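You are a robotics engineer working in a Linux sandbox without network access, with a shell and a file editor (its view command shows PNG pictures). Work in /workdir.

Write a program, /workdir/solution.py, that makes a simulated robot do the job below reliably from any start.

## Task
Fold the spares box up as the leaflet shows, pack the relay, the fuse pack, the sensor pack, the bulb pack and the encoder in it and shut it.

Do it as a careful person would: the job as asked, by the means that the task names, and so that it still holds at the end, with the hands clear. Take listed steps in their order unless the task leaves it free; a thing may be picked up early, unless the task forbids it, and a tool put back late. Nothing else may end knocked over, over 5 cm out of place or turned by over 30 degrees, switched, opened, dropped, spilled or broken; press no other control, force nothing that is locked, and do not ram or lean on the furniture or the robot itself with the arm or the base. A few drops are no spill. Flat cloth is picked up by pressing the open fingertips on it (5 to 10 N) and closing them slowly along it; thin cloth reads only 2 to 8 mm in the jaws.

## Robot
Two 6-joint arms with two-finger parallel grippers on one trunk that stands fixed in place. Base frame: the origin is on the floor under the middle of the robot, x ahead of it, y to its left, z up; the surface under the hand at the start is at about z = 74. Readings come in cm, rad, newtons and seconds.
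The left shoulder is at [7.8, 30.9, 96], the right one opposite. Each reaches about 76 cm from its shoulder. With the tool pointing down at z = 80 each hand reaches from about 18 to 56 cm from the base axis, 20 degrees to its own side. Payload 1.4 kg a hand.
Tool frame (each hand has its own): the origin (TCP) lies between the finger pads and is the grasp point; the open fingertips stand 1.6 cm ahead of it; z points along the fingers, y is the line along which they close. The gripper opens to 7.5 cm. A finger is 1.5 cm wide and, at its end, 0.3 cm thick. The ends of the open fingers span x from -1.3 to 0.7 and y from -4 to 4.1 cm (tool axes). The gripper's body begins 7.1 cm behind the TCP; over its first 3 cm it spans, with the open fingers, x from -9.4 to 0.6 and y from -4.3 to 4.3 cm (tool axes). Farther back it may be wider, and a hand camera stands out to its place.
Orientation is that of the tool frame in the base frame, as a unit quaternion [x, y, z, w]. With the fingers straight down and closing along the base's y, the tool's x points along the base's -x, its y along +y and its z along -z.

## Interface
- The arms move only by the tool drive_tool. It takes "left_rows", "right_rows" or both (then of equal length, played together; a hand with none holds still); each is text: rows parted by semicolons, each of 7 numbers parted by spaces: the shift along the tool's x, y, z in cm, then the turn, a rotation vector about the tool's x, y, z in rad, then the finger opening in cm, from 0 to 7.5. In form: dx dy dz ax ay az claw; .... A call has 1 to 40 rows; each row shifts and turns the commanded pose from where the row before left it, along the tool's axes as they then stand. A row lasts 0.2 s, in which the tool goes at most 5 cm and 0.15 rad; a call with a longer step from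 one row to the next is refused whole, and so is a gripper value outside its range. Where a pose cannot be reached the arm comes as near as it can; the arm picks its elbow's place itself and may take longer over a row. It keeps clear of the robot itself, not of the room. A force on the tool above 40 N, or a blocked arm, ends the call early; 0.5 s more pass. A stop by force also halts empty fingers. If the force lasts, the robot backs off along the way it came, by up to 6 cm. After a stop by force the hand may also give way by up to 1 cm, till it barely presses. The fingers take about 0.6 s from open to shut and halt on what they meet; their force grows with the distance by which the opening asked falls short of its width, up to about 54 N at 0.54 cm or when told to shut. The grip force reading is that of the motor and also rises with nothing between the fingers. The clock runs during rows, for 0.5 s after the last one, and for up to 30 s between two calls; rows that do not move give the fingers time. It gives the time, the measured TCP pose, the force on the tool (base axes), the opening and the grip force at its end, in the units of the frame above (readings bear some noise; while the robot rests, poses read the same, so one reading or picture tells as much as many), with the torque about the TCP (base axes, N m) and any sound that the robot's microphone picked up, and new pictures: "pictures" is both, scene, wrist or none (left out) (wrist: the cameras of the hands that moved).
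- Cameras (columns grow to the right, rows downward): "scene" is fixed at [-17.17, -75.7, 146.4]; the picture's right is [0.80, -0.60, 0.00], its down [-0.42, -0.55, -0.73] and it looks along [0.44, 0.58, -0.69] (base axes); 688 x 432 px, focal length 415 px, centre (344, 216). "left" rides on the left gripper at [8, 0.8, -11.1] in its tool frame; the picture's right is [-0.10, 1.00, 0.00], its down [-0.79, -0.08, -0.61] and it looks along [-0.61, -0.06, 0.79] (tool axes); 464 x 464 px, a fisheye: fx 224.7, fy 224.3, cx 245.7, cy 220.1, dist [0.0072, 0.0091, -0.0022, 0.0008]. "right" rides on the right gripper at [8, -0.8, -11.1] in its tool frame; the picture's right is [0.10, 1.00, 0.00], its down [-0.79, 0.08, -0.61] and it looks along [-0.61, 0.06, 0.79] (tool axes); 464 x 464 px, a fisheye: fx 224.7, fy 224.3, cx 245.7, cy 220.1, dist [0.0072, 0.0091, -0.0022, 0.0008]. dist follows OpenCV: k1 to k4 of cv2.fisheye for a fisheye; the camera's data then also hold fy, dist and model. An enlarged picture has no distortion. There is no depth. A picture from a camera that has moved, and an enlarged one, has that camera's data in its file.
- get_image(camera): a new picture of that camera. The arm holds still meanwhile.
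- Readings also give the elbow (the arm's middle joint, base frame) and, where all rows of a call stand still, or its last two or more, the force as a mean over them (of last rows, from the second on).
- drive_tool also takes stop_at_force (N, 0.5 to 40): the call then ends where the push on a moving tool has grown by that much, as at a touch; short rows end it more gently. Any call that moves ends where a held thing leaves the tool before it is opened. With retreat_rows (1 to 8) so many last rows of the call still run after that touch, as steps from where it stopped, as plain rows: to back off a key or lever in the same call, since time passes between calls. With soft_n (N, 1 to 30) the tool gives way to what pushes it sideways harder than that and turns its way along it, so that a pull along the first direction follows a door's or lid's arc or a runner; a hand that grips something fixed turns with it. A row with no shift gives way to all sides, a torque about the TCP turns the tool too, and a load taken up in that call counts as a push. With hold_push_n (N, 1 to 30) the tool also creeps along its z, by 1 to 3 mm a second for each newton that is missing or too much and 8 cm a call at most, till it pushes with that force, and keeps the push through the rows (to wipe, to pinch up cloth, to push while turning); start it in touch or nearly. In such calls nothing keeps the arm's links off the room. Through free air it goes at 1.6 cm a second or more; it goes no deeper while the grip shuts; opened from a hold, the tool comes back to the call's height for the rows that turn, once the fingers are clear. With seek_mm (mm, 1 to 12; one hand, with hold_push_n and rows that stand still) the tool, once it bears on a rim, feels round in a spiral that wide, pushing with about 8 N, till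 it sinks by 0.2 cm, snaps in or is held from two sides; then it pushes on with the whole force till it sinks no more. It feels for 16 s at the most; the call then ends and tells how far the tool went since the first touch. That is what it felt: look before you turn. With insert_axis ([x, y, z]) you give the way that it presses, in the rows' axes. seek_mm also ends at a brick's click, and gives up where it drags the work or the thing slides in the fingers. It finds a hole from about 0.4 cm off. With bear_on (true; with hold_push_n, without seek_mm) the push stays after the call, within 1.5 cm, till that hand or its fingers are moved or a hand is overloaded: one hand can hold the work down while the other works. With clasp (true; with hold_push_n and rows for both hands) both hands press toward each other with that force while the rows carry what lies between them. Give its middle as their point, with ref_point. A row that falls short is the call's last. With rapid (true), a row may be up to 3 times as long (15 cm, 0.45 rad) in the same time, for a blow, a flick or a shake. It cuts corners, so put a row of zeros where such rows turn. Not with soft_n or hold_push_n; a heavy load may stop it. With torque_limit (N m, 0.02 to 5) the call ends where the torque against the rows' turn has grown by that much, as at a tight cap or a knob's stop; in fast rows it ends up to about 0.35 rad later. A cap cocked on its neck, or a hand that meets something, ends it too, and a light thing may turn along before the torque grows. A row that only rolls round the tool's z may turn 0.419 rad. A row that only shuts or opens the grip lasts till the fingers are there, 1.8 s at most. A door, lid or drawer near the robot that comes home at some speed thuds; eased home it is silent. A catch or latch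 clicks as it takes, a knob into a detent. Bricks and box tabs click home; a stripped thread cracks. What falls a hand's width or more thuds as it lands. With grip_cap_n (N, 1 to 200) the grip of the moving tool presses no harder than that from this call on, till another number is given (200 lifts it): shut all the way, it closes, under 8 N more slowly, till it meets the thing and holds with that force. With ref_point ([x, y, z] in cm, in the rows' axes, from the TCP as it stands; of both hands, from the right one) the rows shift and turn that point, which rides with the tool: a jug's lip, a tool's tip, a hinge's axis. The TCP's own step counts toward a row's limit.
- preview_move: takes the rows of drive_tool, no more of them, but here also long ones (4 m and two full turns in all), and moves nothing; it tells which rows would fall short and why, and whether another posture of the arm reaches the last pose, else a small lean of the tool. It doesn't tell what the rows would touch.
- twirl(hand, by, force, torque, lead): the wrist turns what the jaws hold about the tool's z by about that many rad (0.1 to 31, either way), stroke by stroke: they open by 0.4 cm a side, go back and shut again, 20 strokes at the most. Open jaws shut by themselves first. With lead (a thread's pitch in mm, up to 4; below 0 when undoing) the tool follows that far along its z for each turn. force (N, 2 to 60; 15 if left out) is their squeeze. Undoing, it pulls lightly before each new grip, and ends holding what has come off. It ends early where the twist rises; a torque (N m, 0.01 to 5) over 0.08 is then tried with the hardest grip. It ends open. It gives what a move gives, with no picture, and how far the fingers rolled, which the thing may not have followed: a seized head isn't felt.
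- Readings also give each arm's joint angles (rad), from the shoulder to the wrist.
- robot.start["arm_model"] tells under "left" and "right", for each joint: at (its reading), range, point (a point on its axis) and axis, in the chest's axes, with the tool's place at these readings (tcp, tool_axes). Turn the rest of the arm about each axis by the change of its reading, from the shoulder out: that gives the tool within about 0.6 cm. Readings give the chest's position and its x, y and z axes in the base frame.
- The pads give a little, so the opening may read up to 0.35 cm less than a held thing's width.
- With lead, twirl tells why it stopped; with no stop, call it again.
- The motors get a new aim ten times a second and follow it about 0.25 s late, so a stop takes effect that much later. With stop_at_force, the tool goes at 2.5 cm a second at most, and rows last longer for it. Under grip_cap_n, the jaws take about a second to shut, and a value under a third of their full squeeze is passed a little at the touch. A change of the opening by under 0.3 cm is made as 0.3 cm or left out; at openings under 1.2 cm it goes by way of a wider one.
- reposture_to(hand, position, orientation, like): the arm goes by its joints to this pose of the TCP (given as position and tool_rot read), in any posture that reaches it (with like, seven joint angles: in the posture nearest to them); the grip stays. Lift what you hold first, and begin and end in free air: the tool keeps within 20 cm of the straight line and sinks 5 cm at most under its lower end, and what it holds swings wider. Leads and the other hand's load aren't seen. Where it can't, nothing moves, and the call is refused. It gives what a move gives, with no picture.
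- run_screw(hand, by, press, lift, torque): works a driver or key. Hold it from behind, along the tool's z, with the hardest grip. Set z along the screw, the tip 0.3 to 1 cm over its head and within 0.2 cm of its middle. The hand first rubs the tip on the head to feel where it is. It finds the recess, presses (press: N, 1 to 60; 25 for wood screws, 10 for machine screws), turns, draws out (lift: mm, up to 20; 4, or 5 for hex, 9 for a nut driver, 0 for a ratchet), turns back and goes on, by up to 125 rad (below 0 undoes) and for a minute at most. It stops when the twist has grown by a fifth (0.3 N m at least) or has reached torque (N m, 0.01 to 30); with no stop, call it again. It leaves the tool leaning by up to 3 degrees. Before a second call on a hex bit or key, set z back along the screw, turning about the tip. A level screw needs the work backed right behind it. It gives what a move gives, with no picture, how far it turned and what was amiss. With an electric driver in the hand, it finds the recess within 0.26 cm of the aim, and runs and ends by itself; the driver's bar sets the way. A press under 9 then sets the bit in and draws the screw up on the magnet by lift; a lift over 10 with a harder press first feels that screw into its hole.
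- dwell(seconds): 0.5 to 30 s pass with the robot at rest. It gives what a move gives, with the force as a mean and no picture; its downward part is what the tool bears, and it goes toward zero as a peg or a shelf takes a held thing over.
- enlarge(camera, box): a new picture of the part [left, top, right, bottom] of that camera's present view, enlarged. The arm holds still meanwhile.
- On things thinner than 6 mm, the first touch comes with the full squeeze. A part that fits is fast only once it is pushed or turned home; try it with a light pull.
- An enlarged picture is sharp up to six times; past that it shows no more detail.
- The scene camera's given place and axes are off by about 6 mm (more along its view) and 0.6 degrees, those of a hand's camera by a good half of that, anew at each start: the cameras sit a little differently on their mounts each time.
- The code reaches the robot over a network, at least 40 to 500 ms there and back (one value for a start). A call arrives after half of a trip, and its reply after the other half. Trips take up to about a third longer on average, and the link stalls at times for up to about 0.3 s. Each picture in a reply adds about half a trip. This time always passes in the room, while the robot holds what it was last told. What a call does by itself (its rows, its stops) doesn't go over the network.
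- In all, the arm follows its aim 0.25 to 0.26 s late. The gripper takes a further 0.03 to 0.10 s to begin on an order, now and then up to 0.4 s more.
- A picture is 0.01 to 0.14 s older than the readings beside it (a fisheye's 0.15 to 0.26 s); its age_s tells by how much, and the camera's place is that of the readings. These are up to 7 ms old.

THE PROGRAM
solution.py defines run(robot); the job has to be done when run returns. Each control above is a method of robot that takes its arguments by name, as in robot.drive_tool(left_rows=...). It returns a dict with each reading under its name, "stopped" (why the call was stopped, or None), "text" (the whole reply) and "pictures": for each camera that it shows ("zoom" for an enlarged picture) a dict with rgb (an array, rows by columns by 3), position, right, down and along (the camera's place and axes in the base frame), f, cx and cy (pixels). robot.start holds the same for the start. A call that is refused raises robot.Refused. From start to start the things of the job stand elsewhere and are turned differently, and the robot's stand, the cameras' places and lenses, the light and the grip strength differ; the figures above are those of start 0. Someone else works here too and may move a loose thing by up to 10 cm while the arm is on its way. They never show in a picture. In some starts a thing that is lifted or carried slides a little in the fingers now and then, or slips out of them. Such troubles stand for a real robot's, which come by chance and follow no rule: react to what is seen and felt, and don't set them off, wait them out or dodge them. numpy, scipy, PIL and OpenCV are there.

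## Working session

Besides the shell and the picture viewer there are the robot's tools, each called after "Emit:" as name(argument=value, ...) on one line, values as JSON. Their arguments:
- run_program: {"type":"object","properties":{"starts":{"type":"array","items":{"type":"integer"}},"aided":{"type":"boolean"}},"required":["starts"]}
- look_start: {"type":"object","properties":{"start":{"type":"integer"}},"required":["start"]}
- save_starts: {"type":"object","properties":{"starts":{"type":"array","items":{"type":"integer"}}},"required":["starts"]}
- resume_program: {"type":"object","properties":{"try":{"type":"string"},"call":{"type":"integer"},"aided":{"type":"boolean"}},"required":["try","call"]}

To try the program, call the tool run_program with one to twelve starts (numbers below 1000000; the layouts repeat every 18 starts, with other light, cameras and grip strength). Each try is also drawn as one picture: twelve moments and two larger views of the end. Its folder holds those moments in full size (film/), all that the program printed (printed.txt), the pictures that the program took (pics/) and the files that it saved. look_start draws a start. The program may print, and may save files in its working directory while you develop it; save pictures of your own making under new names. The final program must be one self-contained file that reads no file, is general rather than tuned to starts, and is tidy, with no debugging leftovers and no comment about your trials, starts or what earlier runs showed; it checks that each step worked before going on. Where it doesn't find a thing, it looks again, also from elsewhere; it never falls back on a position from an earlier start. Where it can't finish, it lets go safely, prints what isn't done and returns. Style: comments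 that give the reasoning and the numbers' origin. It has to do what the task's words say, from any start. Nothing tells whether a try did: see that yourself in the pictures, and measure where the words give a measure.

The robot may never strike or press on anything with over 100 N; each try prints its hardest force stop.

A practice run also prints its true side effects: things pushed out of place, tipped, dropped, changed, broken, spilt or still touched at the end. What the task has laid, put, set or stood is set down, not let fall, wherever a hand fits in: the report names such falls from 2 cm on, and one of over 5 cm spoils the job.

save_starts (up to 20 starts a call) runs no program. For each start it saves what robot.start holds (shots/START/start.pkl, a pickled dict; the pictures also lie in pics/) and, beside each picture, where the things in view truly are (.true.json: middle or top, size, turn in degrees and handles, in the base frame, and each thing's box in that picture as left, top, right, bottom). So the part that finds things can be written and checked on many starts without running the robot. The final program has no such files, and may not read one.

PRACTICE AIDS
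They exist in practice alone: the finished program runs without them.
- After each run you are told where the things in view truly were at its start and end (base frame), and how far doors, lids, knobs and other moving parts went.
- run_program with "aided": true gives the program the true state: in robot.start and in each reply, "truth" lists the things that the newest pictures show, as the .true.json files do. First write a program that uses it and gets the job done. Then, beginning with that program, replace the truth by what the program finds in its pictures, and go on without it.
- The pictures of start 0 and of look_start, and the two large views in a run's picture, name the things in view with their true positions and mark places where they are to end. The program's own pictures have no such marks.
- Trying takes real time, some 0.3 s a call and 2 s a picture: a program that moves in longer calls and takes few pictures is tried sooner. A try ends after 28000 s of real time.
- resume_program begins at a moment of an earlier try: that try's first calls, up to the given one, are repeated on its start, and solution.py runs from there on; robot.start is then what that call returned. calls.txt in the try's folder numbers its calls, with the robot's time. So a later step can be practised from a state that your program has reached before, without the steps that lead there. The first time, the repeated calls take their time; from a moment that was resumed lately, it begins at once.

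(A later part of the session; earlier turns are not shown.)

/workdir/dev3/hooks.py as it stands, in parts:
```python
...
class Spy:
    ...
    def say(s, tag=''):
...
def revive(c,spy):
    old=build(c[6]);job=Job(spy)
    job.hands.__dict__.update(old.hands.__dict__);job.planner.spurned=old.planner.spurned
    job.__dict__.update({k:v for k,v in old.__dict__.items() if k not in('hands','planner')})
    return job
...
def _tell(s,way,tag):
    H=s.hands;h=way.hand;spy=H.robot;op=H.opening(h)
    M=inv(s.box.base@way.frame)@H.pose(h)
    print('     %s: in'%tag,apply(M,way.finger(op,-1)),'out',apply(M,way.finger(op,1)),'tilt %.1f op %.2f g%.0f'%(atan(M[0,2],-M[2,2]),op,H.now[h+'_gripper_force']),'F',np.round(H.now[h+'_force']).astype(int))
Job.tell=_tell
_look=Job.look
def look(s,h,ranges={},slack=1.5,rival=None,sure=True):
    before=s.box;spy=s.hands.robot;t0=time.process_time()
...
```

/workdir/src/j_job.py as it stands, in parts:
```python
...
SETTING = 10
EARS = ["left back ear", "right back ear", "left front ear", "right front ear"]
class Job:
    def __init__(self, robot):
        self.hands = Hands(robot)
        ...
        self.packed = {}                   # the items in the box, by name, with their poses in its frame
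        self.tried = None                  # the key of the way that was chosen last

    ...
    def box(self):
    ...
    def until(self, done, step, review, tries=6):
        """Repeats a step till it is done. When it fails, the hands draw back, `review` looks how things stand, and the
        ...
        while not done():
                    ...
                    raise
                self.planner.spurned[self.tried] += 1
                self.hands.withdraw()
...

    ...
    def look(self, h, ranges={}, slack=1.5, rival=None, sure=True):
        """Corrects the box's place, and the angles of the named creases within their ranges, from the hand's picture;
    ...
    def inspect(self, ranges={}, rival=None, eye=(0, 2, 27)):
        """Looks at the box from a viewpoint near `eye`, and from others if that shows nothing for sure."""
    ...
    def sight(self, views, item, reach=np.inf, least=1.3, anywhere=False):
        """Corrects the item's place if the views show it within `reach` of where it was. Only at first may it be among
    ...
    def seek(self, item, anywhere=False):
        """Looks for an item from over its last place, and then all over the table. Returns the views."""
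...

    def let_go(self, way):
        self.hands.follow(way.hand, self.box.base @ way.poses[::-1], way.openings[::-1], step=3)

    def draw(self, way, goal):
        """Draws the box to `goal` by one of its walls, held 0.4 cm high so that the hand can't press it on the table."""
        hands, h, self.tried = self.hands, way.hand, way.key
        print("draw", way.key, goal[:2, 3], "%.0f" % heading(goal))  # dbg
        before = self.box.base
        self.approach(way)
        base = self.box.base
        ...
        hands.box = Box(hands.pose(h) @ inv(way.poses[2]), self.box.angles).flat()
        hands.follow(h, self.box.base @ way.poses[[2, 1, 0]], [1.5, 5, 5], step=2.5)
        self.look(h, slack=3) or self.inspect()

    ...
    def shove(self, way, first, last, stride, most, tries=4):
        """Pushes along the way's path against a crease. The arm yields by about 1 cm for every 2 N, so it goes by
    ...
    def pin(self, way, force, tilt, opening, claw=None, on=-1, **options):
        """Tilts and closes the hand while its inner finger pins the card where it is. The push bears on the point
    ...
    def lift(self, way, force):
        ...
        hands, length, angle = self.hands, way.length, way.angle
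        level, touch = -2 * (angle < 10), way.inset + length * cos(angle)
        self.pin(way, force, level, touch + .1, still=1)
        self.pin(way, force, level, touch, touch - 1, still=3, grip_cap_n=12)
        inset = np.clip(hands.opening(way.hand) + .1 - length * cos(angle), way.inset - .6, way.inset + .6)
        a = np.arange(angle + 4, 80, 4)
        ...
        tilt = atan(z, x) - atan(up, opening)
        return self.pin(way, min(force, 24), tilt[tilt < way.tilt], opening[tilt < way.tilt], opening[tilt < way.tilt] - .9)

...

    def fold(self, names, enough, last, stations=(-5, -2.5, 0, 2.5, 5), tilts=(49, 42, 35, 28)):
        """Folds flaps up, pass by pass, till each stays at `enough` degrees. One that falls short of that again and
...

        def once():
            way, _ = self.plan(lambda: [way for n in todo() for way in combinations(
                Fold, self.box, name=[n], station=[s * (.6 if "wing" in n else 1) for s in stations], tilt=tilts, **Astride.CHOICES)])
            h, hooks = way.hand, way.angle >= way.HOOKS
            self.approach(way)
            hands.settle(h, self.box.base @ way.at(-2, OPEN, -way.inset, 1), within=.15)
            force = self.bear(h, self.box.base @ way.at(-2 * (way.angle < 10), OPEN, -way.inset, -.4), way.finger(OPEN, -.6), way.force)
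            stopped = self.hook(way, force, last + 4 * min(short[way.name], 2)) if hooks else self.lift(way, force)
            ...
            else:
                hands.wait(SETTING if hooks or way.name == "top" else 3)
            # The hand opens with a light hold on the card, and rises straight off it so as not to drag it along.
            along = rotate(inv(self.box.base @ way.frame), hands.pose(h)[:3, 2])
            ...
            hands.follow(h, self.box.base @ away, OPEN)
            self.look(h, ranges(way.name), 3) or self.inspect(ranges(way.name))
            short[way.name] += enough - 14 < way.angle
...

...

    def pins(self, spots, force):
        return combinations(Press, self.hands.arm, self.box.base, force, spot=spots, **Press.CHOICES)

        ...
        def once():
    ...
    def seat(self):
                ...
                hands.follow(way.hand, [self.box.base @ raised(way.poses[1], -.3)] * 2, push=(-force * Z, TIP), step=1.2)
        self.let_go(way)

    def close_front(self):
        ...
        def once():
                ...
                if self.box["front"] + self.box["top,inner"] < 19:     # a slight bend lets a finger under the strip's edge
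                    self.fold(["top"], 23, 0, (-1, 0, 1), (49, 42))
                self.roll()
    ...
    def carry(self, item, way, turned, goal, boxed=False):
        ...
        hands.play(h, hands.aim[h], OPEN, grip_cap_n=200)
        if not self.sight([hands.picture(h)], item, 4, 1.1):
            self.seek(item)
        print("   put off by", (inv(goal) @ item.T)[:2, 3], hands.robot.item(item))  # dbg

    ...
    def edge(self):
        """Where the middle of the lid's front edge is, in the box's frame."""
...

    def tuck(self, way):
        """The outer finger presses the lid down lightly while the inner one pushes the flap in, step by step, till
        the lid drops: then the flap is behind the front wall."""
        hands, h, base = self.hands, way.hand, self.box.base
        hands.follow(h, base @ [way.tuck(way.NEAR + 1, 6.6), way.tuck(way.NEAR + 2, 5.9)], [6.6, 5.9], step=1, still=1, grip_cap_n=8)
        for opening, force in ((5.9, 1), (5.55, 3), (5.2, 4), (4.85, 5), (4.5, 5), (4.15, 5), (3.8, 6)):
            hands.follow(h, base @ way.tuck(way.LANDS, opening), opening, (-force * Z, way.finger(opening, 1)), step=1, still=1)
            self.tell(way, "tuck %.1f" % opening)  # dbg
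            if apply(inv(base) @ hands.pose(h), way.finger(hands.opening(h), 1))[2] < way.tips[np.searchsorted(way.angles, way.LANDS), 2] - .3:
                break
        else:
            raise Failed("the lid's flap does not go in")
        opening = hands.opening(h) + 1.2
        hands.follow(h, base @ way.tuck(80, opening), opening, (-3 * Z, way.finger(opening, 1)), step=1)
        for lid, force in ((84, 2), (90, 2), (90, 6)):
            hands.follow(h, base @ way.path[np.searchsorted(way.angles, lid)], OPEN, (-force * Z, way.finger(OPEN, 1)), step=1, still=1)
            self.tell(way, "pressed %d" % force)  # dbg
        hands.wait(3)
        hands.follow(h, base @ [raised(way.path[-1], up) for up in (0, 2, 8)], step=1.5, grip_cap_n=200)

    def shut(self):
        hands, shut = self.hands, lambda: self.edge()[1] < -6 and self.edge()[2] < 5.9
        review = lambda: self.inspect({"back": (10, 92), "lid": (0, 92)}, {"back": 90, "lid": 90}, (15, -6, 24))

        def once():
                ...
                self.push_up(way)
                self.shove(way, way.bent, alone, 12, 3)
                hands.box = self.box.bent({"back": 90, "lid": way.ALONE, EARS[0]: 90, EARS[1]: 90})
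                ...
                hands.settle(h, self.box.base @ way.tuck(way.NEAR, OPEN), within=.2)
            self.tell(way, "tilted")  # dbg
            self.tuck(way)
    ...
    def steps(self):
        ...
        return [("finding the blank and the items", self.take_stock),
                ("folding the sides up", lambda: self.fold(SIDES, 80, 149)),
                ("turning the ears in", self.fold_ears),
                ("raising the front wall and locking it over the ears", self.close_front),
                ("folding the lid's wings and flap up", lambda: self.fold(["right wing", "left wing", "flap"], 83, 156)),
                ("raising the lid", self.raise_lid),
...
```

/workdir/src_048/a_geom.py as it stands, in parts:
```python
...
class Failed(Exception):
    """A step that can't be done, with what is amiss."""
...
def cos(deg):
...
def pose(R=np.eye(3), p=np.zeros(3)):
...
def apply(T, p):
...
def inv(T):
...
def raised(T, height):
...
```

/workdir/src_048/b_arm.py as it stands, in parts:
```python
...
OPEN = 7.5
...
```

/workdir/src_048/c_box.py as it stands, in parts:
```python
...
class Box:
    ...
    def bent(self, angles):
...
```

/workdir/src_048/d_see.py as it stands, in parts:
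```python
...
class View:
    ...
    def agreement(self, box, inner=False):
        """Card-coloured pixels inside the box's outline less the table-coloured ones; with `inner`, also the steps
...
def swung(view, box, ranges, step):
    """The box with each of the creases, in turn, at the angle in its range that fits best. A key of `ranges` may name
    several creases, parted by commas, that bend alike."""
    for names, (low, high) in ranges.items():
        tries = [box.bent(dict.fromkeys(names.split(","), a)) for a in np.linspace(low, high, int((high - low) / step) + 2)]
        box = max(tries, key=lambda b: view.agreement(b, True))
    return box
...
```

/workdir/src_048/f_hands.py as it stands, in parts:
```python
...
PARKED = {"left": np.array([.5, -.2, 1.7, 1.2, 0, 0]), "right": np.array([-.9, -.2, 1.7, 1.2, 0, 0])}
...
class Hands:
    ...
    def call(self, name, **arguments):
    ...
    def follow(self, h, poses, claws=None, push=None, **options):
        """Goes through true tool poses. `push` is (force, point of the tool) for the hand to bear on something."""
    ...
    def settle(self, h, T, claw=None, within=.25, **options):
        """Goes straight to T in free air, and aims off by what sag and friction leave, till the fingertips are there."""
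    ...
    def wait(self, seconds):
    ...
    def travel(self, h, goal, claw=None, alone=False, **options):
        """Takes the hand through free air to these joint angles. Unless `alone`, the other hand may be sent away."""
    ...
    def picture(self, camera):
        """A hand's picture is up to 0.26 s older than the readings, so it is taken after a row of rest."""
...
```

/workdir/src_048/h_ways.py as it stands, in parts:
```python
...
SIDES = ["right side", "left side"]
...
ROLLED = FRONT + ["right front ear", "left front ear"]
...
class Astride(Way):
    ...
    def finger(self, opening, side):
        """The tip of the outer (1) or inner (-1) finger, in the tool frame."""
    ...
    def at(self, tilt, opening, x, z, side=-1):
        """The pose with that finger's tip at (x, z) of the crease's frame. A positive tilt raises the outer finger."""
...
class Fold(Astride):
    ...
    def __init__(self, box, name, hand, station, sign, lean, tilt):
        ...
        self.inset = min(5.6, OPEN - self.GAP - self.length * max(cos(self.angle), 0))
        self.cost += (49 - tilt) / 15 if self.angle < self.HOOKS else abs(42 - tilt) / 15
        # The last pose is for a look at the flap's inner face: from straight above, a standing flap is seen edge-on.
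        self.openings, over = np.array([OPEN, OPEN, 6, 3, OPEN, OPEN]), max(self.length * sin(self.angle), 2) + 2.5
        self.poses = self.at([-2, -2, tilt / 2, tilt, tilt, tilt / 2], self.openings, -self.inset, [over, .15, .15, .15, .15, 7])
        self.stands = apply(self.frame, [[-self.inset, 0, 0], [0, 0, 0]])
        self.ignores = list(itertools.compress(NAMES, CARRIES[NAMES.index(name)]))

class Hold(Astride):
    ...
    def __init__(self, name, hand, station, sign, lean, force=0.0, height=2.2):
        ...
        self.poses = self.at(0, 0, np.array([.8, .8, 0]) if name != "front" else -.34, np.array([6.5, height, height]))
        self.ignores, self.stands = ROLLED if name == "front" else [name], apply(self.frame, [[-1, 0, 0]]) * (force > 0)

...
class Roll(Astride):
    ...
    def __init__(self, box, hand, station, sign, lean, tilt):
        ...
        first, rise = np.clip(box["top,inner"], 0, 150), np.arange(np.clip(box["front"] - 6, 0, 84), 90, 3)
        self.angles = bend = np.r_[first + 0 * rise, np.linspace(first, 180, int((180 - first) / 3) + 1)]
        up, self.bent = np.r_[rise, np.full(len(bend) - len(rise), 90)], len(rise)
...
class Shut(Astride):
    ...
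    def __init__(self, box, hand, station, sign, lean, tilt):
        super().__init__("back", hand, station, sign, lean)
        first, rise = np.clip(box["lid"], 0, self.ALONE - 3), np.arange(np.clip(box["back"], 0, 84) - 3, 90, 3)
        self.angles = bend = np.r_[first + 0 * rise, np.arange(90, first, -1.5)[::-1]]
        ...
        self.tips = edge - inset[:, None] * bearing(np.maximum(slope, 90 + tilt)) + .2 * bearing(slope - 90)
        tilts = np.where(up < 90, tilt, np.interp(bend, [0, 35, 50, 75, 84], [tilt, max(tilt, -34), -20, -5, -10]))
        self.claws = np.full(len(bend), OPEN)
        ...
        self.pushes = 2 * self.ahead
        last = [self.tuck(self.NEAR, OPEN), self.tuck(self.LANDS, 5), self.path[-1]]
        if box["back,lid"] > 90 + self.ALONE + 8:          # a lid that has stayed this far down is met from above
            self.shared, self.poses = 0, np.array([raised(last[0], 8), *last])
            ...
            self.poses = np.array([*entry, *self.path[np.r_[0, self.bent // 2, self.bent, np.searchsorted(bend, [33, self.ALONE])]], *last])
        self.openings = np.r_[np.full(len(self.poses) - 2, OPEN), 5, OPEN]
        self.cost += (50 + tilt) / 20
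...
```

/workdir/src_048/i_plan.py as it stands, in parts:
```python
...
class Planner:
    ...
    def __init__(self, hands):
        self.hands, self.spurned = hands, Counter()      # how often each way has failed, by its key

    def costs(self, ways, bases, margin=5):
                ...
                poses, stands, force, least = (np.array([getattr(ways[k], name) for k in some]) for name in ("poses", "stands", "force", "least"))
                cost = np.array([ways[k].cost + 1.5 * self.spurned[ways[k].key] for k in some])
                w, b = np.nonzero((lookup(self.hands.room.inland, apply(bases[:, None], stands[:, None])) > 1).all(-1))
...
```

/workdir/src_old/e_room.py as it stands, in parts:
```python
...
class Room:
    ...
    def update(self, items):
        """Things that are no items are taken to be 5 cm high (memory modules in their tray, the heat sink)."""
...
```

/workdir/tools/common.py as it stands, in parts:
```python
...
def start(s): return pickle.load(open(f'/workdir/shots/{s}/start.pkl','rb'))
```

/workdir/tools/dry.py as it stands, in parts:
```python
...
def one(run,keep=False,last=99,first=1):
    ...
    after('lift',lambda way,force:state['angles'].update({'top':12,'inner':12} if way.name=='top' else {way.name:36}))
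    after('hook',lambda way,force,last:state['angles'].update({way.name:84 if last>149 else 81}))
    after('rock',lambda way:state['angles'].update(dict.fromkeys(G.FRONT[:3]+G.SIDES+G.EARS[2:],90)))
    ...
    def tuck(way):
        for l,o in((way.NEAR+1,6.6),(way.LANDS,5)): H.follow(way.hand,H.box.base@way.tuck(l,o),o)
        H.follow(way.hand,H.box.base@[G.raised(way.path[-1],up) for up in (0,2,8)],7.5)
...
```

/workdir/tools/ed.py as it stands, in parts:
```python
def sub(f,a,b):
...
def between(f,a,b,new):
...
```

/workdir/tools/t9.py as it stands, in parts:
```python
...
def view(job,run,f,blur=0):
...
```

```bash
cd /workdir/tools; export OMP_NUM_THREADS=1 OPENBLAS_NUM_THREADS=1; python3 - <<'E'
from ed import *
# --- planner: failures count against similar ways
sub('i_plan.py','''        self.hands, self.spurned = hands, Counter()      # how often each way has failed, by its key
''','''        self.hands, self.spurned = hands, []             # the keys of the ways that have failed

    def blame(self, way):
        """What a way pays for failures: 2 for each of its own, and less for those of ways that differ in some choices."""
        return sum(2 * np.prod([1 if a == b else .2 if isinstance(a, str) else .6 for a, b in zip(key, way.key)])
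                   for key in self.spurned if key[0] == way.key[0])
''')
sub('i_plan.py','ways[k].cost + 1.5 * self.spurned[ways[k].key] for','ways[k].cost + self.blame(ways[k]) for')
sub('j_job.py','self.planner.spurned[self.tried] += 1','self.planner.spurned.append(self.tried)')
sub('j_job.py','self.tried = None                  #','self.tried = (None,)               #')
# --- tracker: mild prior
sub('d_see.py','''    """The box with each of the creases, in turn, at the angle in its range that fits best. A key of `ranges` may name
    several creases, parted by commas, that bend alike."""''','''    """The box with each of the creases, in turn, at the angle in its range that fits best, or at the nearest of those
    that fit alike. A key of `ranges` may name several creases, parted by commas, that bend alike."""''')
sub('d_see.py','box = max(tries, key=lambda b: view.agreement(b, True))','box = max(tries, key=lambda b: view.agreement(b, True) - .4 * abs(b[names] - box[names]))')
# --- Fold
sub('h_ways.py','''        self.cost += (49 - tilt) / 15 if self.angle < self.HOOKS else abs(42 - tilt) / 15
''','''        self.cost += (49 - tilt) / 15 if self.angle < self.HOOKS else abs(42 - tilt) / 15
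        # To reach the edge of a flat flap, the outer finger goes down on the table. The pad begins 0.5 cm from the
        # finger's corner on the side of the tool's -x, so a lean to that side lifts the pad off the edge.
        self.level = -3.5 * (self.angle < 10)
        self.cost += (self.angle < 10) * (2.5 if sign * lean > 0 else .5 * bool(lean))
''')
between('j_job.py','        level, touch = -2 * (angle < 10)','        inset = np.clip(','''        touch = way.inset + length * cos(angle)
        for force in force * np.array([.92, .8, .7]):      # the pad's first touch jolts the force toward the robot's limit
            if not (self.pin(way, force, way.level, touch + .1, still=1) or self.pin(way, force, way.level, touch, touch - 1, still=3, grip_cap_n=12)):
                break
        self.tell(way, "edge %.2f" % touch)  # dbg
''')
sub('j_job.py','''        return self.pin(way, min(force, 24), tilt[tilt < way.tilt]''','''        return self.pin(way, force, tilt[tilt < way.tilt]''')
between('j_job.py','    def fold(self, names','        def once():','''    def fold(self, goals, stations=(-5, -2.5, 0, 2.5, 5), tilts=(49, 42, 35, 28)):
        """Folds flaps up, pass by pass. `goals` has for each the angle that it is to stay at, and the one that it is
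        bent to. A flap that falls short again and again is bent farther each time, and in the end may stay a little lower."""
        hands, short, least = self.hands, Counter(), {name: goal[0] for name, goal in goals.items()}
        creases = {name: "top,inner" if name == "top" else name for name in goals}
        todo = lambda: [n for n in goals if self.box[creases[n]] < least[n]]
        ranges = lambda name: {creases[name]: (0, 30 if name == "top" else 95)}
        review = lambda name: self.inspect(ranges(name), eye=(0, 20 * ("flap" in goals), 27))

''')
sub('j_job.py','''            h, hooks = way.hand, way.angle >= way.HOOKS
''','''            h, hooks, (enough, last) = way.hand, way.angle >= way.HOOKS, goals[way.name]
''')
sub('j_job.py','way.at(-2 * (way.angle < 10), OPEN, -way.inset, -.4)','way.at(way.level, OPEN, -way.inset, -.4)')
between('j_job.py','            self.look(h, ranges(way.name), 3) or','    def pins(','''            self.look(h, ranges(way.name), 3) or review(way.name)
            short[way.name] += enough - 14 < way.angle
            least[way.name] = enough - 2 * np.clip(short[way.name] - 1, 0, 3)
            if way.name not in todo():
                least[way.name] = enough - 6       # from now on only a knock counts, not the scatter of the pictures
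            elif self.box[way.creases] < way.angle + 2:
                raise Failed("the %s does not stay up" % way.name)

        # Work on one flap may knock another down, so they are all looked at again at the end.
        for names in ([], goals if len(goals) > 1 else []):
            for name in names:
                review(name)
            self.until(lambda: not todo(), once, lambda: review(self.tried[1] if self.tried[0] == "Fold" else todo()[0]), 12)

''')
sub('j_job.py','self.fold(["top"], 23, 0, (-1, 0, 1), (49, 42))','self.fold({"top": (23, 0)}, (-1, 0, 1), (49, 42))')
sub('j_job.py','self.fold(SIDES, 80, 149)','self.fold(dict.fromkeys(SIDES, (80, 149)))')
sub('j_job.py','''                ("folding the lid's wings and flap up", lambda: self.fold(["right wing", "left wing", "flap"], 83, 156)),''','''                # Under 85 degrees a wing catches on its side's top. The flap is left lower, to rub on the front wall and hold the lid.
                ("folding the lid's wings and flap up", lambda: self.fold({"right wing": (87, 155), "left wing": (87, 155), "flap": (78, 147)})),''')
sub('j_job.py','''            else:
                hands.wait(SETTING if hooks or way.name == "top" else 3)''','''            else:
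                self.tell(way, "bent")  # dbg
                hands.wait(SETTING if hooks or way.name == "top" else 3)''')
# --- items let go in the box
sub('j_job.py','''        if not self.sight([hands.picture(h)], item, 4, 1.1):
            self.seek(item)
''','''        # In the box, a wall or another item may hide it; there it can only lie where the fingers have let it go.
        if not self.sight([hands.picture(h)], item, 4, 1.1) and not boxed:
            self.seek(item)
''')
# --- Shut
between('h_ways.py','        first, rise = np.clip(box["lid"], 0, self.ALONE - 3)','        self.angles = bend','''        alone = box["back,lid"] > 90 + self.ALONE - 4      # a lid that has stayed this far down is met from above
        first, rise = np.clip(box["lid"], 0, (self.NEAR if alone else self.ALONE) - 3), np.arange(np.clip(box["back"], 0, 84) - 3, 90, 3)
''')
sub('h_ways.py','''        tilts = np.where(up < 90, tilt, np.interp(bend, [0, 35, 50, 75, 84], [tilt, max(tilt, -34), -20, -5, -10]))''','''        tilts = np.interp(slope - 90, [0, 35, 50, 75, 84], [tilt, max(tilt, -34), -20, -5, -10])''')
between('h_ways.py','        if box["back,lid"] > 90 + self.ALONE + 8:','        else:\n            entry','''        if alone:
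            self.shared, self.poses = 0, np.array([raised(self.path[0], 8), self.path[0], *last])
''')
sub('h_ways.py','self.tuck(self.LANDS, 5), self.path[-1]]','self.tuck(self.LANDS + 3, 4), self.path[-1]]')
sub('h_ways.py','np.full(len(self.poses) - 2, OPEN), 5, OPEN]','np.full(len(self.poses) - 2, OPEN), 4, OPEN]')
between('j_job.py','    def tuck(self, way):','    def shut(self):','''    def tuck(self, way):
        """Once it bears on the front wall, the flap won't slide. So the inner finger pushes it in while it hangs free,
        and the outer one then lowers the lid; if that sinks past its landing, the flap is behind the wall."""
        hands, h, base = self.hands, way.hand, self.box.base
        for opening in (4.4, 3.7, 3):
            openings = np.linspace(hands.claw[h], opening, 3)
            hands.follow(h, base @ [way.tuck(way.NEAR + up, claw) for up, claw in enumerate(openings)], openings, step=1, still=2, grip_cap_n=12)
            self.tell(way, "pushed %.1f" % opening)  # dbg
            hands.follow(h, base @ way.tuck(way.LANDS + 3, opening), opening, (-3 * Z, way.finger(opening, 1)), step=1, still=2)
            self.tell(way, "lowered")  # dbg
            if apply(inv(base) @ hands.pose(h), way.finger(hands.opening(h), 1))[2] < way.tips[np.searchsorted(way.angles, way.LANDS), 2] - .15:
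                break
        else:
            raise Failed("the lid's flap does not go in")
        opening = max(hands.opening(h) + 1.2, 5.6)
        hands.follow(h, base @ way.tuck(way.LANDS + 3, opening), opening, (-3 * Z, way.finger(opening, 1)), step=1)
        # The lid is pressed home, and forward, since the push on its flap has leant the back wall out.
        for lid, down, forward in ((84, 2, 0), (90, 2, 0), (90, 7, 2), (90, 12, 3)):
            hands.follow(h, base @ way.path[np.searchsorted(way.angles, lid)], OPEN, (-down * Z - forward * base[:3, 1], way.finger(OPEN, 1)), step=1, still=1)
            self.tell(way, "pressed %d" % down)  # dbg
        hands.wait(SETTING)
        hands.follow(h, base @ [raised(way.path[-1], up) for up in (0, 2, 8)], step=1.5, grip_cap_n=200)

''')
between('j_job.py','                self.shove(way, way.bent, alone, 12, 3)','            self.tell(way, "tilted")','''                if self.shove(way, way.bent, alone, 12, 6) < way.ALONE - 5:
                    raise Failed("the lid's wings do not go in")
                hands.box = self.box.bent({"back": 90, "lid": way.ALONE, EARS[0]: 90, EARS[1]: 90})
                self.let_go(holder)
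                hands.follow(holder.hand, self.box.base @ holder.poses[0] @ pose(p=-6 * Z), step=3)
                hands.travel(holder.hand, PARKED[holder.hand], alone=True)
                self.look(h, {"lid": (35, 65)}, 2)
            else:
                hands.settle(h, self.box.base @ way.path[0])
            self.shove(way, alone if holder else 0, near, 6, 3, tries=1)
            hands.box = self.box.bent({"back": 90, "lid": way.NEAR})
            for _ in range(2):
                self.look(h, {"lid": (40, 90)}, 1)
                if self.box["back,lid"] < 90 + way.NEAR - 12:
                    raise Failed("the lid does not go down")
                hands.settle(h, self.box.base @ way.tuck(way.NEAR, OPEN), within=.2)
''')
E
./m.sh 048_start3 'raising the front' 'Rbe|Lbe|Rfe|Lfe' | sed -n '1,/=====.*wings/p' | cut -c1-170
```

```text
===== raising the front wall and locking it over the ears
 plan: here None there 4.0 ('Fold', 'top', 1, 49, 'left', 1, -15)
draw ('Hold', 'left side', 'right', 3, -1, 0, 0.0, 2.2) [33.5 -7.5] 159
 look[204 492s] r ok d [-0.21 -0.18 -0.08] -0.2 top=0/1 inner=0/1? Rside=76/76? Lside=76/74 
 look[213 504s] r ok d [ 0.17 -0.31 0.04] 0.8 inner=0/1? Rside=75/76 Lside=81/82 
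('Fold', 'top', 1, 49, 'left', 1, -15) None cost 2.6
 look[216 512s] l ok d [ 0.2 0.03 -0.22] -0.3 inner=0/1 Rside=77/76 Lside=82/82 
 look[227 546s] l ok d [-0.31 0.03 0.14] 1.0 top=13/20 inner=13/1 Rside=77/76 Lside=83/82 
('Roll', -2, -50, 'left', 1, -30) ('Hold', 'left side', 'right', 3, -1, 36, 18.0, 2.2) cost 4.1
 look[230 555s] r ok d [0.12 0.13 0.01] -0.1 top=12/20 inner=13/1 Rside=77/76 Lside=83/82? 
('Roll', -2, -50, 'left', 1, -30) ('Hold', 'left side', 'right', 3, -1, 36, 18.0, 2.2) cost 4.1
 look[239 573s] r ok d [-0.03 -0.13 0.02] -0.3 top=12/20 inner=13/1 Rside=82/82? Lside=84/82 
 look[243 580s] l ok d [-0.26 0.12 -0.01] -0.7 top=11/20 inner=12/1 Rside=82/82? Lside=85/91 
 [247] STOP row 4 (left hand): the force on the tool passed its limit at 40 N
 under: in [10.98 0.13 0.5 ] out [11. 0.13 0.48] tilt -50.0 op 0.03 g0 F [0 0 0]
 up: in [-1.8 -0.19 8.16] out [ 2.5 -0.37 3.43] tilt -48.6 op 6.39 g0 F [ 6 2 -3]
 goal 46 at 46 lag -0.6 off [-0.14 0.01 -0.75] fw -0.7 op 6.0 g0
 goal 68 at 68 lag -0.5 off [-0.15 -0.21 -0.65] fw -1.3 op 5.1 g0
 goal 89 at 89 lag -0.5 off [-0.18 -0.24 -0.48] fw -1.9 op 4.1 g1
 goal 110 at 110 lag 0.0 off [-0.23 0.12 0. ] fw -1.8 op 4.2 g3
 goal 131 at 125 lag 0.4 off [-0.23 0.24 0.32] fw -1.3 op 3.3 g4
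 [255] STOP row 2 (left hand): the held thing left the tool
 goal 147 at 137 lag 0.4 off [-0.32 0.23 0.45] fw -0.8 op 2.6 g6
 goal 159 at 147 lag 0.6 off [-0.36 0.37 0.58] fw -0.1 op 2.2 g6
 goal 162 at 153 lag 0.5 off [-0.29 0.32 0.55] fw 0.4 op 2.0 g8
 [260] STOP row 1 (left hand): the held thing left the tool
 goal 162 at 153 lag 0.4 off [-0.41 0.25 0.51] fw 0.9 op 2.0 g6
 goal 162 at 153 lag 0.4 off [-0.36 0.31 0.51] fw 1.5 op 2.0 g5
 goal 162 at 156 lag 0.3 off [-0.28 0.26 0.32] fw 1.9 op 2.0 g5
 goal 162 at 156 lag 0.3 off [-0.28 0.26 0.32] fw 2.3 op 2.0 g4
 goal 162 at 156 lag 0.3 off [-0.24 0.24 0.31] fw 2.7 op 2.0 g5
 goal 162 at 156 lag 0.3 off [-0.21 0.22 0.27] fw 3.0 op 2.0 g5
 squeeze -8 1.6 0 200: in [-0.9 -0.55 2.92] out [ 0.14 -0.55 2.8 ] tilt -6.7 op 1.05 g56 F [ 0 2 13]
 squeeze 0 1.6 0 200: in [-0.94 -0.59 2.96] out [-0.04 -0.58 2.93] tilt -1.8 op 0.90 g47 F [-1 11 7]
 [270] heard: click, click
 [270] STOP row 9 (left hand): the force on the tool passed its limit at 40 N
 squeeze 0 0.5 20 10: in [-0.7 -0.34 0.69] out [ 0.24 -0.33 0.69] tilt -0.0 op 0.94 g8 F [0 2 1]
 squeeze 0 0.8 0 20: in [-0.88 -0.33 0.71] out [ 0.04 -0.33 0.7 ] tilt -0.3 op 0.92 g16 F [1 6 3]
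 look[280 639s] l ok d [-0.58 -0.22 0.05] 1.1 front=89/89 top=90/84 inner=90/95 Rside=90/89 Lside=92/92 cpu1.3
CK 280 s4 639s
 cpu 8
===== folding the lid's wings and flap up
```

```bash
cd /workdir/tools; export OMP_NUM_THREADS=1 OPENBLAS_NUM_THREADS=1; python3 - <<'E'
from ed import *
between('j_job.py','    def let_go(self, way):','    def draw(self','''    def let_go(self, way):
        hands, base = self.hands, self.box.base
        if isinstance(way, Hold):
            # The locked front leaves a side 3 degrees of play, and one that leans in would catch the lid's wing.
            last = way.leant if hands.clicks >= 2 else way.poses[2]
            hands.follow(way.hand, base @ [last, last, last], [0, 0, 1.5], step=2.5)
        hands.follow(way.hand, base @ way.poses[1::-1], way.openings[1::-1], step=3)

''')
sub('j_job.py','''        hands.follow(h, self.box.base @ way.poses[[2, 1, 0]], [1.5, 5, 5], step=2.5)
''','''        self.let_go(way)
''')
sub('h_ways.py','''        self.ignores, self.stands = ROLLED if name == "front"''','''        self.leant = self.at(-3, 0, .1, height + .2)
        self.ignores, self.stands = ROLLED if name == "front"''')
s=open('dry.py').read()
s=s.replace("{way.name:84 if last>149 else 81}","{way.name:(88 if way.angle>70 else 84) if last>149 else 81}")
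s=s.replace("for l,o in((way.NEAR+1,6.6),(way.LANDS,5))","for l,o in((way.NEAR+1,6.6),(way.LANDS+3,4))")
s=s.replace("job.hands.__dict__","job.hands.__dict__")
open('dry.py','w').write(s)
s=open('../dev3/hooks.py').read()
s=s.replace("job.planner.spurned=old.planner.spurned","job.planner.spurned=list(old.planner.spurned)")
s=s.replace("""'F',np.round(H.now[h+'_force']).astype(int))
""","""'F',np.round(H.now[h+'_force']).astype(int))
    if way.name=='back' and spy.start.get('truth'):
        H.call('get_image',camera='scene');spy.say()
""")
s=s.replace("job.__dict__.update({k:v for k,v in old.__dict__.items() if k not in('hands','planner')})","job.__dict__.update({k:v for k,v in old.__dict__.items() if k not in('hands','planner','tried')})")
open('../dev3/hooks.py','w').write(s)
E
cat ../build.sh; sed -n '/def seat/,/def close_front/p' ../src/j_job.py; time python3 dry.py 048_start1 048_start3 048_start4 048_start6 047_start5 047_start0
```

```text
#!/bin/bash
cd /workdir; cat src/*.py "$@" > solution.py; python3 -c "import ast;ast.parse(open('solution.py').read())"
    def seat(self):
        """Presses on the rolled wall's top till its tabs click home."""
        hands = self.hands
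        way, _ = self.both(lambda: combinations(Seat, hand=HANDS, station=[-4, 0, 4], sign=[1, -1], lean=[-20, 0, 20]), list)
        hands.settle(way.hand, self.box.base @ raised(way.poses[1], 1), within=.2)
        for force in (8, 16, 24):
            if hands.clicks < 2:
                hands.follow(way.hand, [self.box.base @ raised(way.poses[1], -.3)] * 2, push=(-force * Z, TIP), step=1.2)
        self.let_go(way)

    def close_front(self):
048_start1 ok t=1119 maxcpu 6 draws 5 carries 6 rakes 0 fails 0 room 0
048_start3 ok t=1092 maxcpu 6 draws 3 carries 6 rakes 0 fails 0 room 0
048_start4 ok t=1208 maxcpu 4 draws 6 carries 9 rakes 0 fails 0 room 0
048_start6 ok t=1181 maxcpu 11 draws 7 carries 5 rakes 0 fails 0 room 0
047_start5 ok t=1239 maxcpu 5 draws 6 carries 8 rakes 1 fails 0 room 0
047_start0 ok t=1163 maxcpu 4 draws 5 carries 8 rakes 0 fails 0 room 0
real	2m3.315s
user	3m32.871s
sys	0m6.300s
```

```bash
cd /workdir && cat build.sh && ./build.sh dev3/hooks.py && wc -l solution.py src/*.py && python -c "import ast;ast.parse(open('solution.py').read())" && cat dev3/hooks.py
```

```text
#!/bin/bash
cd /workdir; cat src/*.py "$@" > solution.py; python3 -c "import ast;ast.parse(open('solution.py').read())"
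  2322 solution.py
   109 src/a_geom.py
   120 src/b_arm.py
   111 src/c_box.py
   241 src/d_see.py
   130 src/e_room.py
   243 src/f_hands.py
    78 src/g_survey.py
   265 src/h_ways.py
   205 src/i_plan.py
   695 src/j_job.py
    14 src/k_main.py
  4533 total


# ======================================================================== development hooks
import pickle, glob, os, time, traceback, builtins
np.set_printoptions(precision=2, suppress=True, linewidth=220)
_LOG=open('log.txt','w',buffering=1)
def print(*a,**k): builtins.print(*a,**k,file=_LOG)
SHORT={'front wall':'front','wall top':'top','inner wall':'inner','back wall':'back','lid flap':'flap','left lid wing':'left wing','right lid wing':'right wing'}
ABBR=lambda n:n.replace('right ','R').replace('left ','L').replace('front ear','fe').replace('back ear','be')
class Spy:
    """counts the calls, keeps the truth"""
    def __init__(s, robot):
        s.ff=None; s._r=robot; s.start=robot.start; s.Refused=robot.Refused; s.n=0; s.truth={}; s.fresh={}; s.t=0; s.lastpic=-1; s.note(robot.start)
    def note(s, r):
        s.t=r.get('time_s',s.t)
        if r.get('pictures'): s.lastpic=s.n
        if r.get('truth'):
            s.fresh={t['name']:t for t in r['truth']}; s.truth.update(s.fresh)
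        for l in r.get('text','').split('\n'):
            if l and not re.match(r'(left_|right_|(left|right) joints allow|stops so far|time_s|chest|picture|truth|stopped)',l): print('   [%d] %s'%(s.n,l[:170]))
        if r.get('stopped'): print('   [%d] STOP %s'%(s.n,r['stopped'][:170]),s.ff,r.get('left_force'),r.get('right_force'))
        s.ff=(r.get('left_force'),r.get('right_force'))
    def __getattr__(s, k):
        f=getattr(s._r,k)
        def g(**kw):
            r=f(**kw); s.n+=1; s.note(r); return r
        return g
    def angles(s, fresh=True):
        return {SHORT.get(n[11:],n[11:]):t['now'] for n,t in (s.fresh if fresh else s.truth).items() if n.startswith('spares box ') and 'now' in t}
    def base(s):
        t=s.truth.get('spares box'); return t and (*t['centre'],t['yaw'],t['tilt'])
    def item(s, item):
        t=s.truth.get(item.name)
        return 'at %s %.0f true %s'%(item.T[:2,3].round(1),heading(item.T),t and (*t['centre'],t['yaw'],t.get('tilt'),'' if item.name in s.fresh else 'old'))
    def say(s, tag=''):
        print('  T[%d %.0fs] %s'%(s.n,s.t,tag), s.base(), ' '.join('%s=%.0f'%(ABBR(n),a) for n,a in s.angles().items() if abs(a)>.7))
def plain(o):
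    if isinstance(o,(Hands,Arm,Room,Box,Job,Item,Planner)): return ('#obj',type(o).__name__,plain({k:v for k,v in o.__dict__.items() if not(k=='robot' or k=='hands' and isinstance(o,Planner))}))
    if isinstance(o,View): return None
    if isinstance(o,Counter): return o
    if isinstance(o,dict): return {k:plain(v) for k,v in o.items() if k not in('pictures','truth')}
    if isinstance(o,list): return [plain(v) for v in o]
    return o
def save(job, tag):
    H=job.hands;spy=H.robot
    pickle.dump((spy.n,spy.t,tag,H.now['left_joint angles'],H.now['right_joint angles'],spy.truth,plain(job)),open('ck_%d_%s.pkl'%(spy.n,tag),'wb'))
    print('CK',spy.n,tag,'%.0fs'%spy.t)
def build(o):
    if isinstance(o,tuple) and len(o)==3 and isinstance(o[0],str) and o[0]=='#obj':
        x=object.__new__(globals()[o[1]]); x.__dict__.update(build(o[2])); return x
    if isinstance(o,Counter): return o
    if isinstance(o,dict): return {k:build(v) for k,v in o.items()}
    if isinstance(o,list): return [build(v) for v in o]
    return o
def revive(c,spy):
    old=build(c[6]);job=Job(spy)
    job.hands.__dict__.update(old.hands.__dict__);job.planner.spurned=list(old.planner.spurned)
    job.__dict__.update({k:v for k,v in old.__dict__.items() if k not in('hands','planner','tried')})
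    return job
def restore(spy):
    st=spy.start; best=None
    for f in sorted(glob.glob('/workdir/runs/*/ck_*_s[0-9].pkl'),reverse=True)[:900]:
        c=pickle.load(open(f,'rb'))
        d=abs(c[1]-st['time_s'])*.01+norm(np.array(c[3])-st['left_joint angles'])+norm(np.array(c[4])-st['right_joint angles'])
        if best is None or d<best[0]: best=(d,f,c)
    d,f,c=best; print('restored',f,'%.3f'%d)
    job=revive(c,spy);job.hands.now.update(st); spy.n=c[0]; spy.truth={**c[5],**spy.truth}
    return job,int(c[2][1:])
def room_picture(H,name):
    r=H.room;im=np.zeros(GRID.shape,np.uint8);im[r.inland>0]=(160,90,60);im[r.things]=(0,200,0);im[r.to_tall==0]=(255,255,255)
    for P,col in ((H.box.cloud(),(0,200,255)),(H.litter(),(0,0,255))):
        c=np.clip(np.round((P[:,:2]-CORNER)/CELL).astype(int),0,[219,319]);im[c[:,0],c[:,1]]=col
    if name: cv2.imwrite(name,im[::-1,::-1])
    return im[::-1,::-1]
def _tell(s,way,tag):
    H=s.hands;h=way.hand;spy=H.robot;op=H.opening(h)
    M=inv(s.box.base@way.frame)@H.pose(h)
    print('     %s: in'%tag,apply(M,way.finger(op,-1)),'out',apply(M,way.finger(op,1)),'tilt %.1f op %.2f g%.0f'%(atan(M[0,2],-M[2,2]),op,H.now[h+'_gripper_force']),'F',np.round(H.now[h+'_force']).astype(int))
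    if way.name=='back' and spy.start.get('truth'):
        H.call('get_image',camera='scene');spy.say()
Job.tell=_tell
_look=Job.look
def look(s,h,ranges={},slack=1.5,rival=None,sure=True):
    before=s.box;spy=s.hands.robot;t0=time.process_time()
    ok=_look(s,h,ranges,slack,rival,sure);H=s.hands;b=s.box;t=spy.angles(False)
    pickle.dump(dict(pic=dict(H.now['pictures'][h]),T=H.arm[h].camera(H.joints(h)),base=before.base,angles=before.angles,ranges=ranges,slack=slack,rival=rival,truth=t,fresh=spy.angles(),tbase=spy.base(),after=(b.base,b.angles),
        balls=[H.arm[k].balls(H.joints(k),H.opening(k)) for k in HANDS],h=h),open('look_%03d.pkl'%spy.n,'wb'))
    D=inv(before.base)@b.base
    print('  look[%d %.0fs]'%(spy.n,spy.t),h[0],'ok' if ok else 'BAD','d',D[:3,3],'%.1f'%heading(D),'at',b.base[:2,3].round(1),'%.0f'%heading(b.base),'true',spy.base(),' '.join('%s=%.0f/%s'%(ABBR(n),b[n],'%.0f'%t[n]+('' if n in spy.angles() else '?') if n in t else '?') for n in NAMES if abs(b[n])>1 or abs(t.get(n,0))>1),'cpu%.1f'%(time.process_time()-t0))
    return ok
Job.look=look
def begin(robot):
    spy=Spy(robot)
    if robot.start['time_s']>0: return restore(spy)
    return Job(spy),0
def proceed(job,first,last=99):
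    for k,(name,step) in list(enumerate(job.steps()))[first:last]:
        print('=====',name);t0=time.process_time()
        step()
        if k==0:
            room_picture(job.hands,'room.png')
            for i in job.hands.loose: print('  ',i.name,job.hands.robot.item(i))
        save(job,'s%d'%(k+1));print('   cpu %.0f'%(time.process_time()-t0))
def run(robot):
    job,k=begin(robot)
    try:
        proceed(job,k);print('ALL DONE');builtins.print('ALL DONE',job.hands.clicks)
    except Exception as e: print(traceback.format_exc()[-1500:]);builtins.print('FAILED',repr(e))
    try: job.hands.retire()
    except Exception as e: print(traceback.format_exc()[-1500:])
    print('END %.0fs'%job.hands.robot.t)
```

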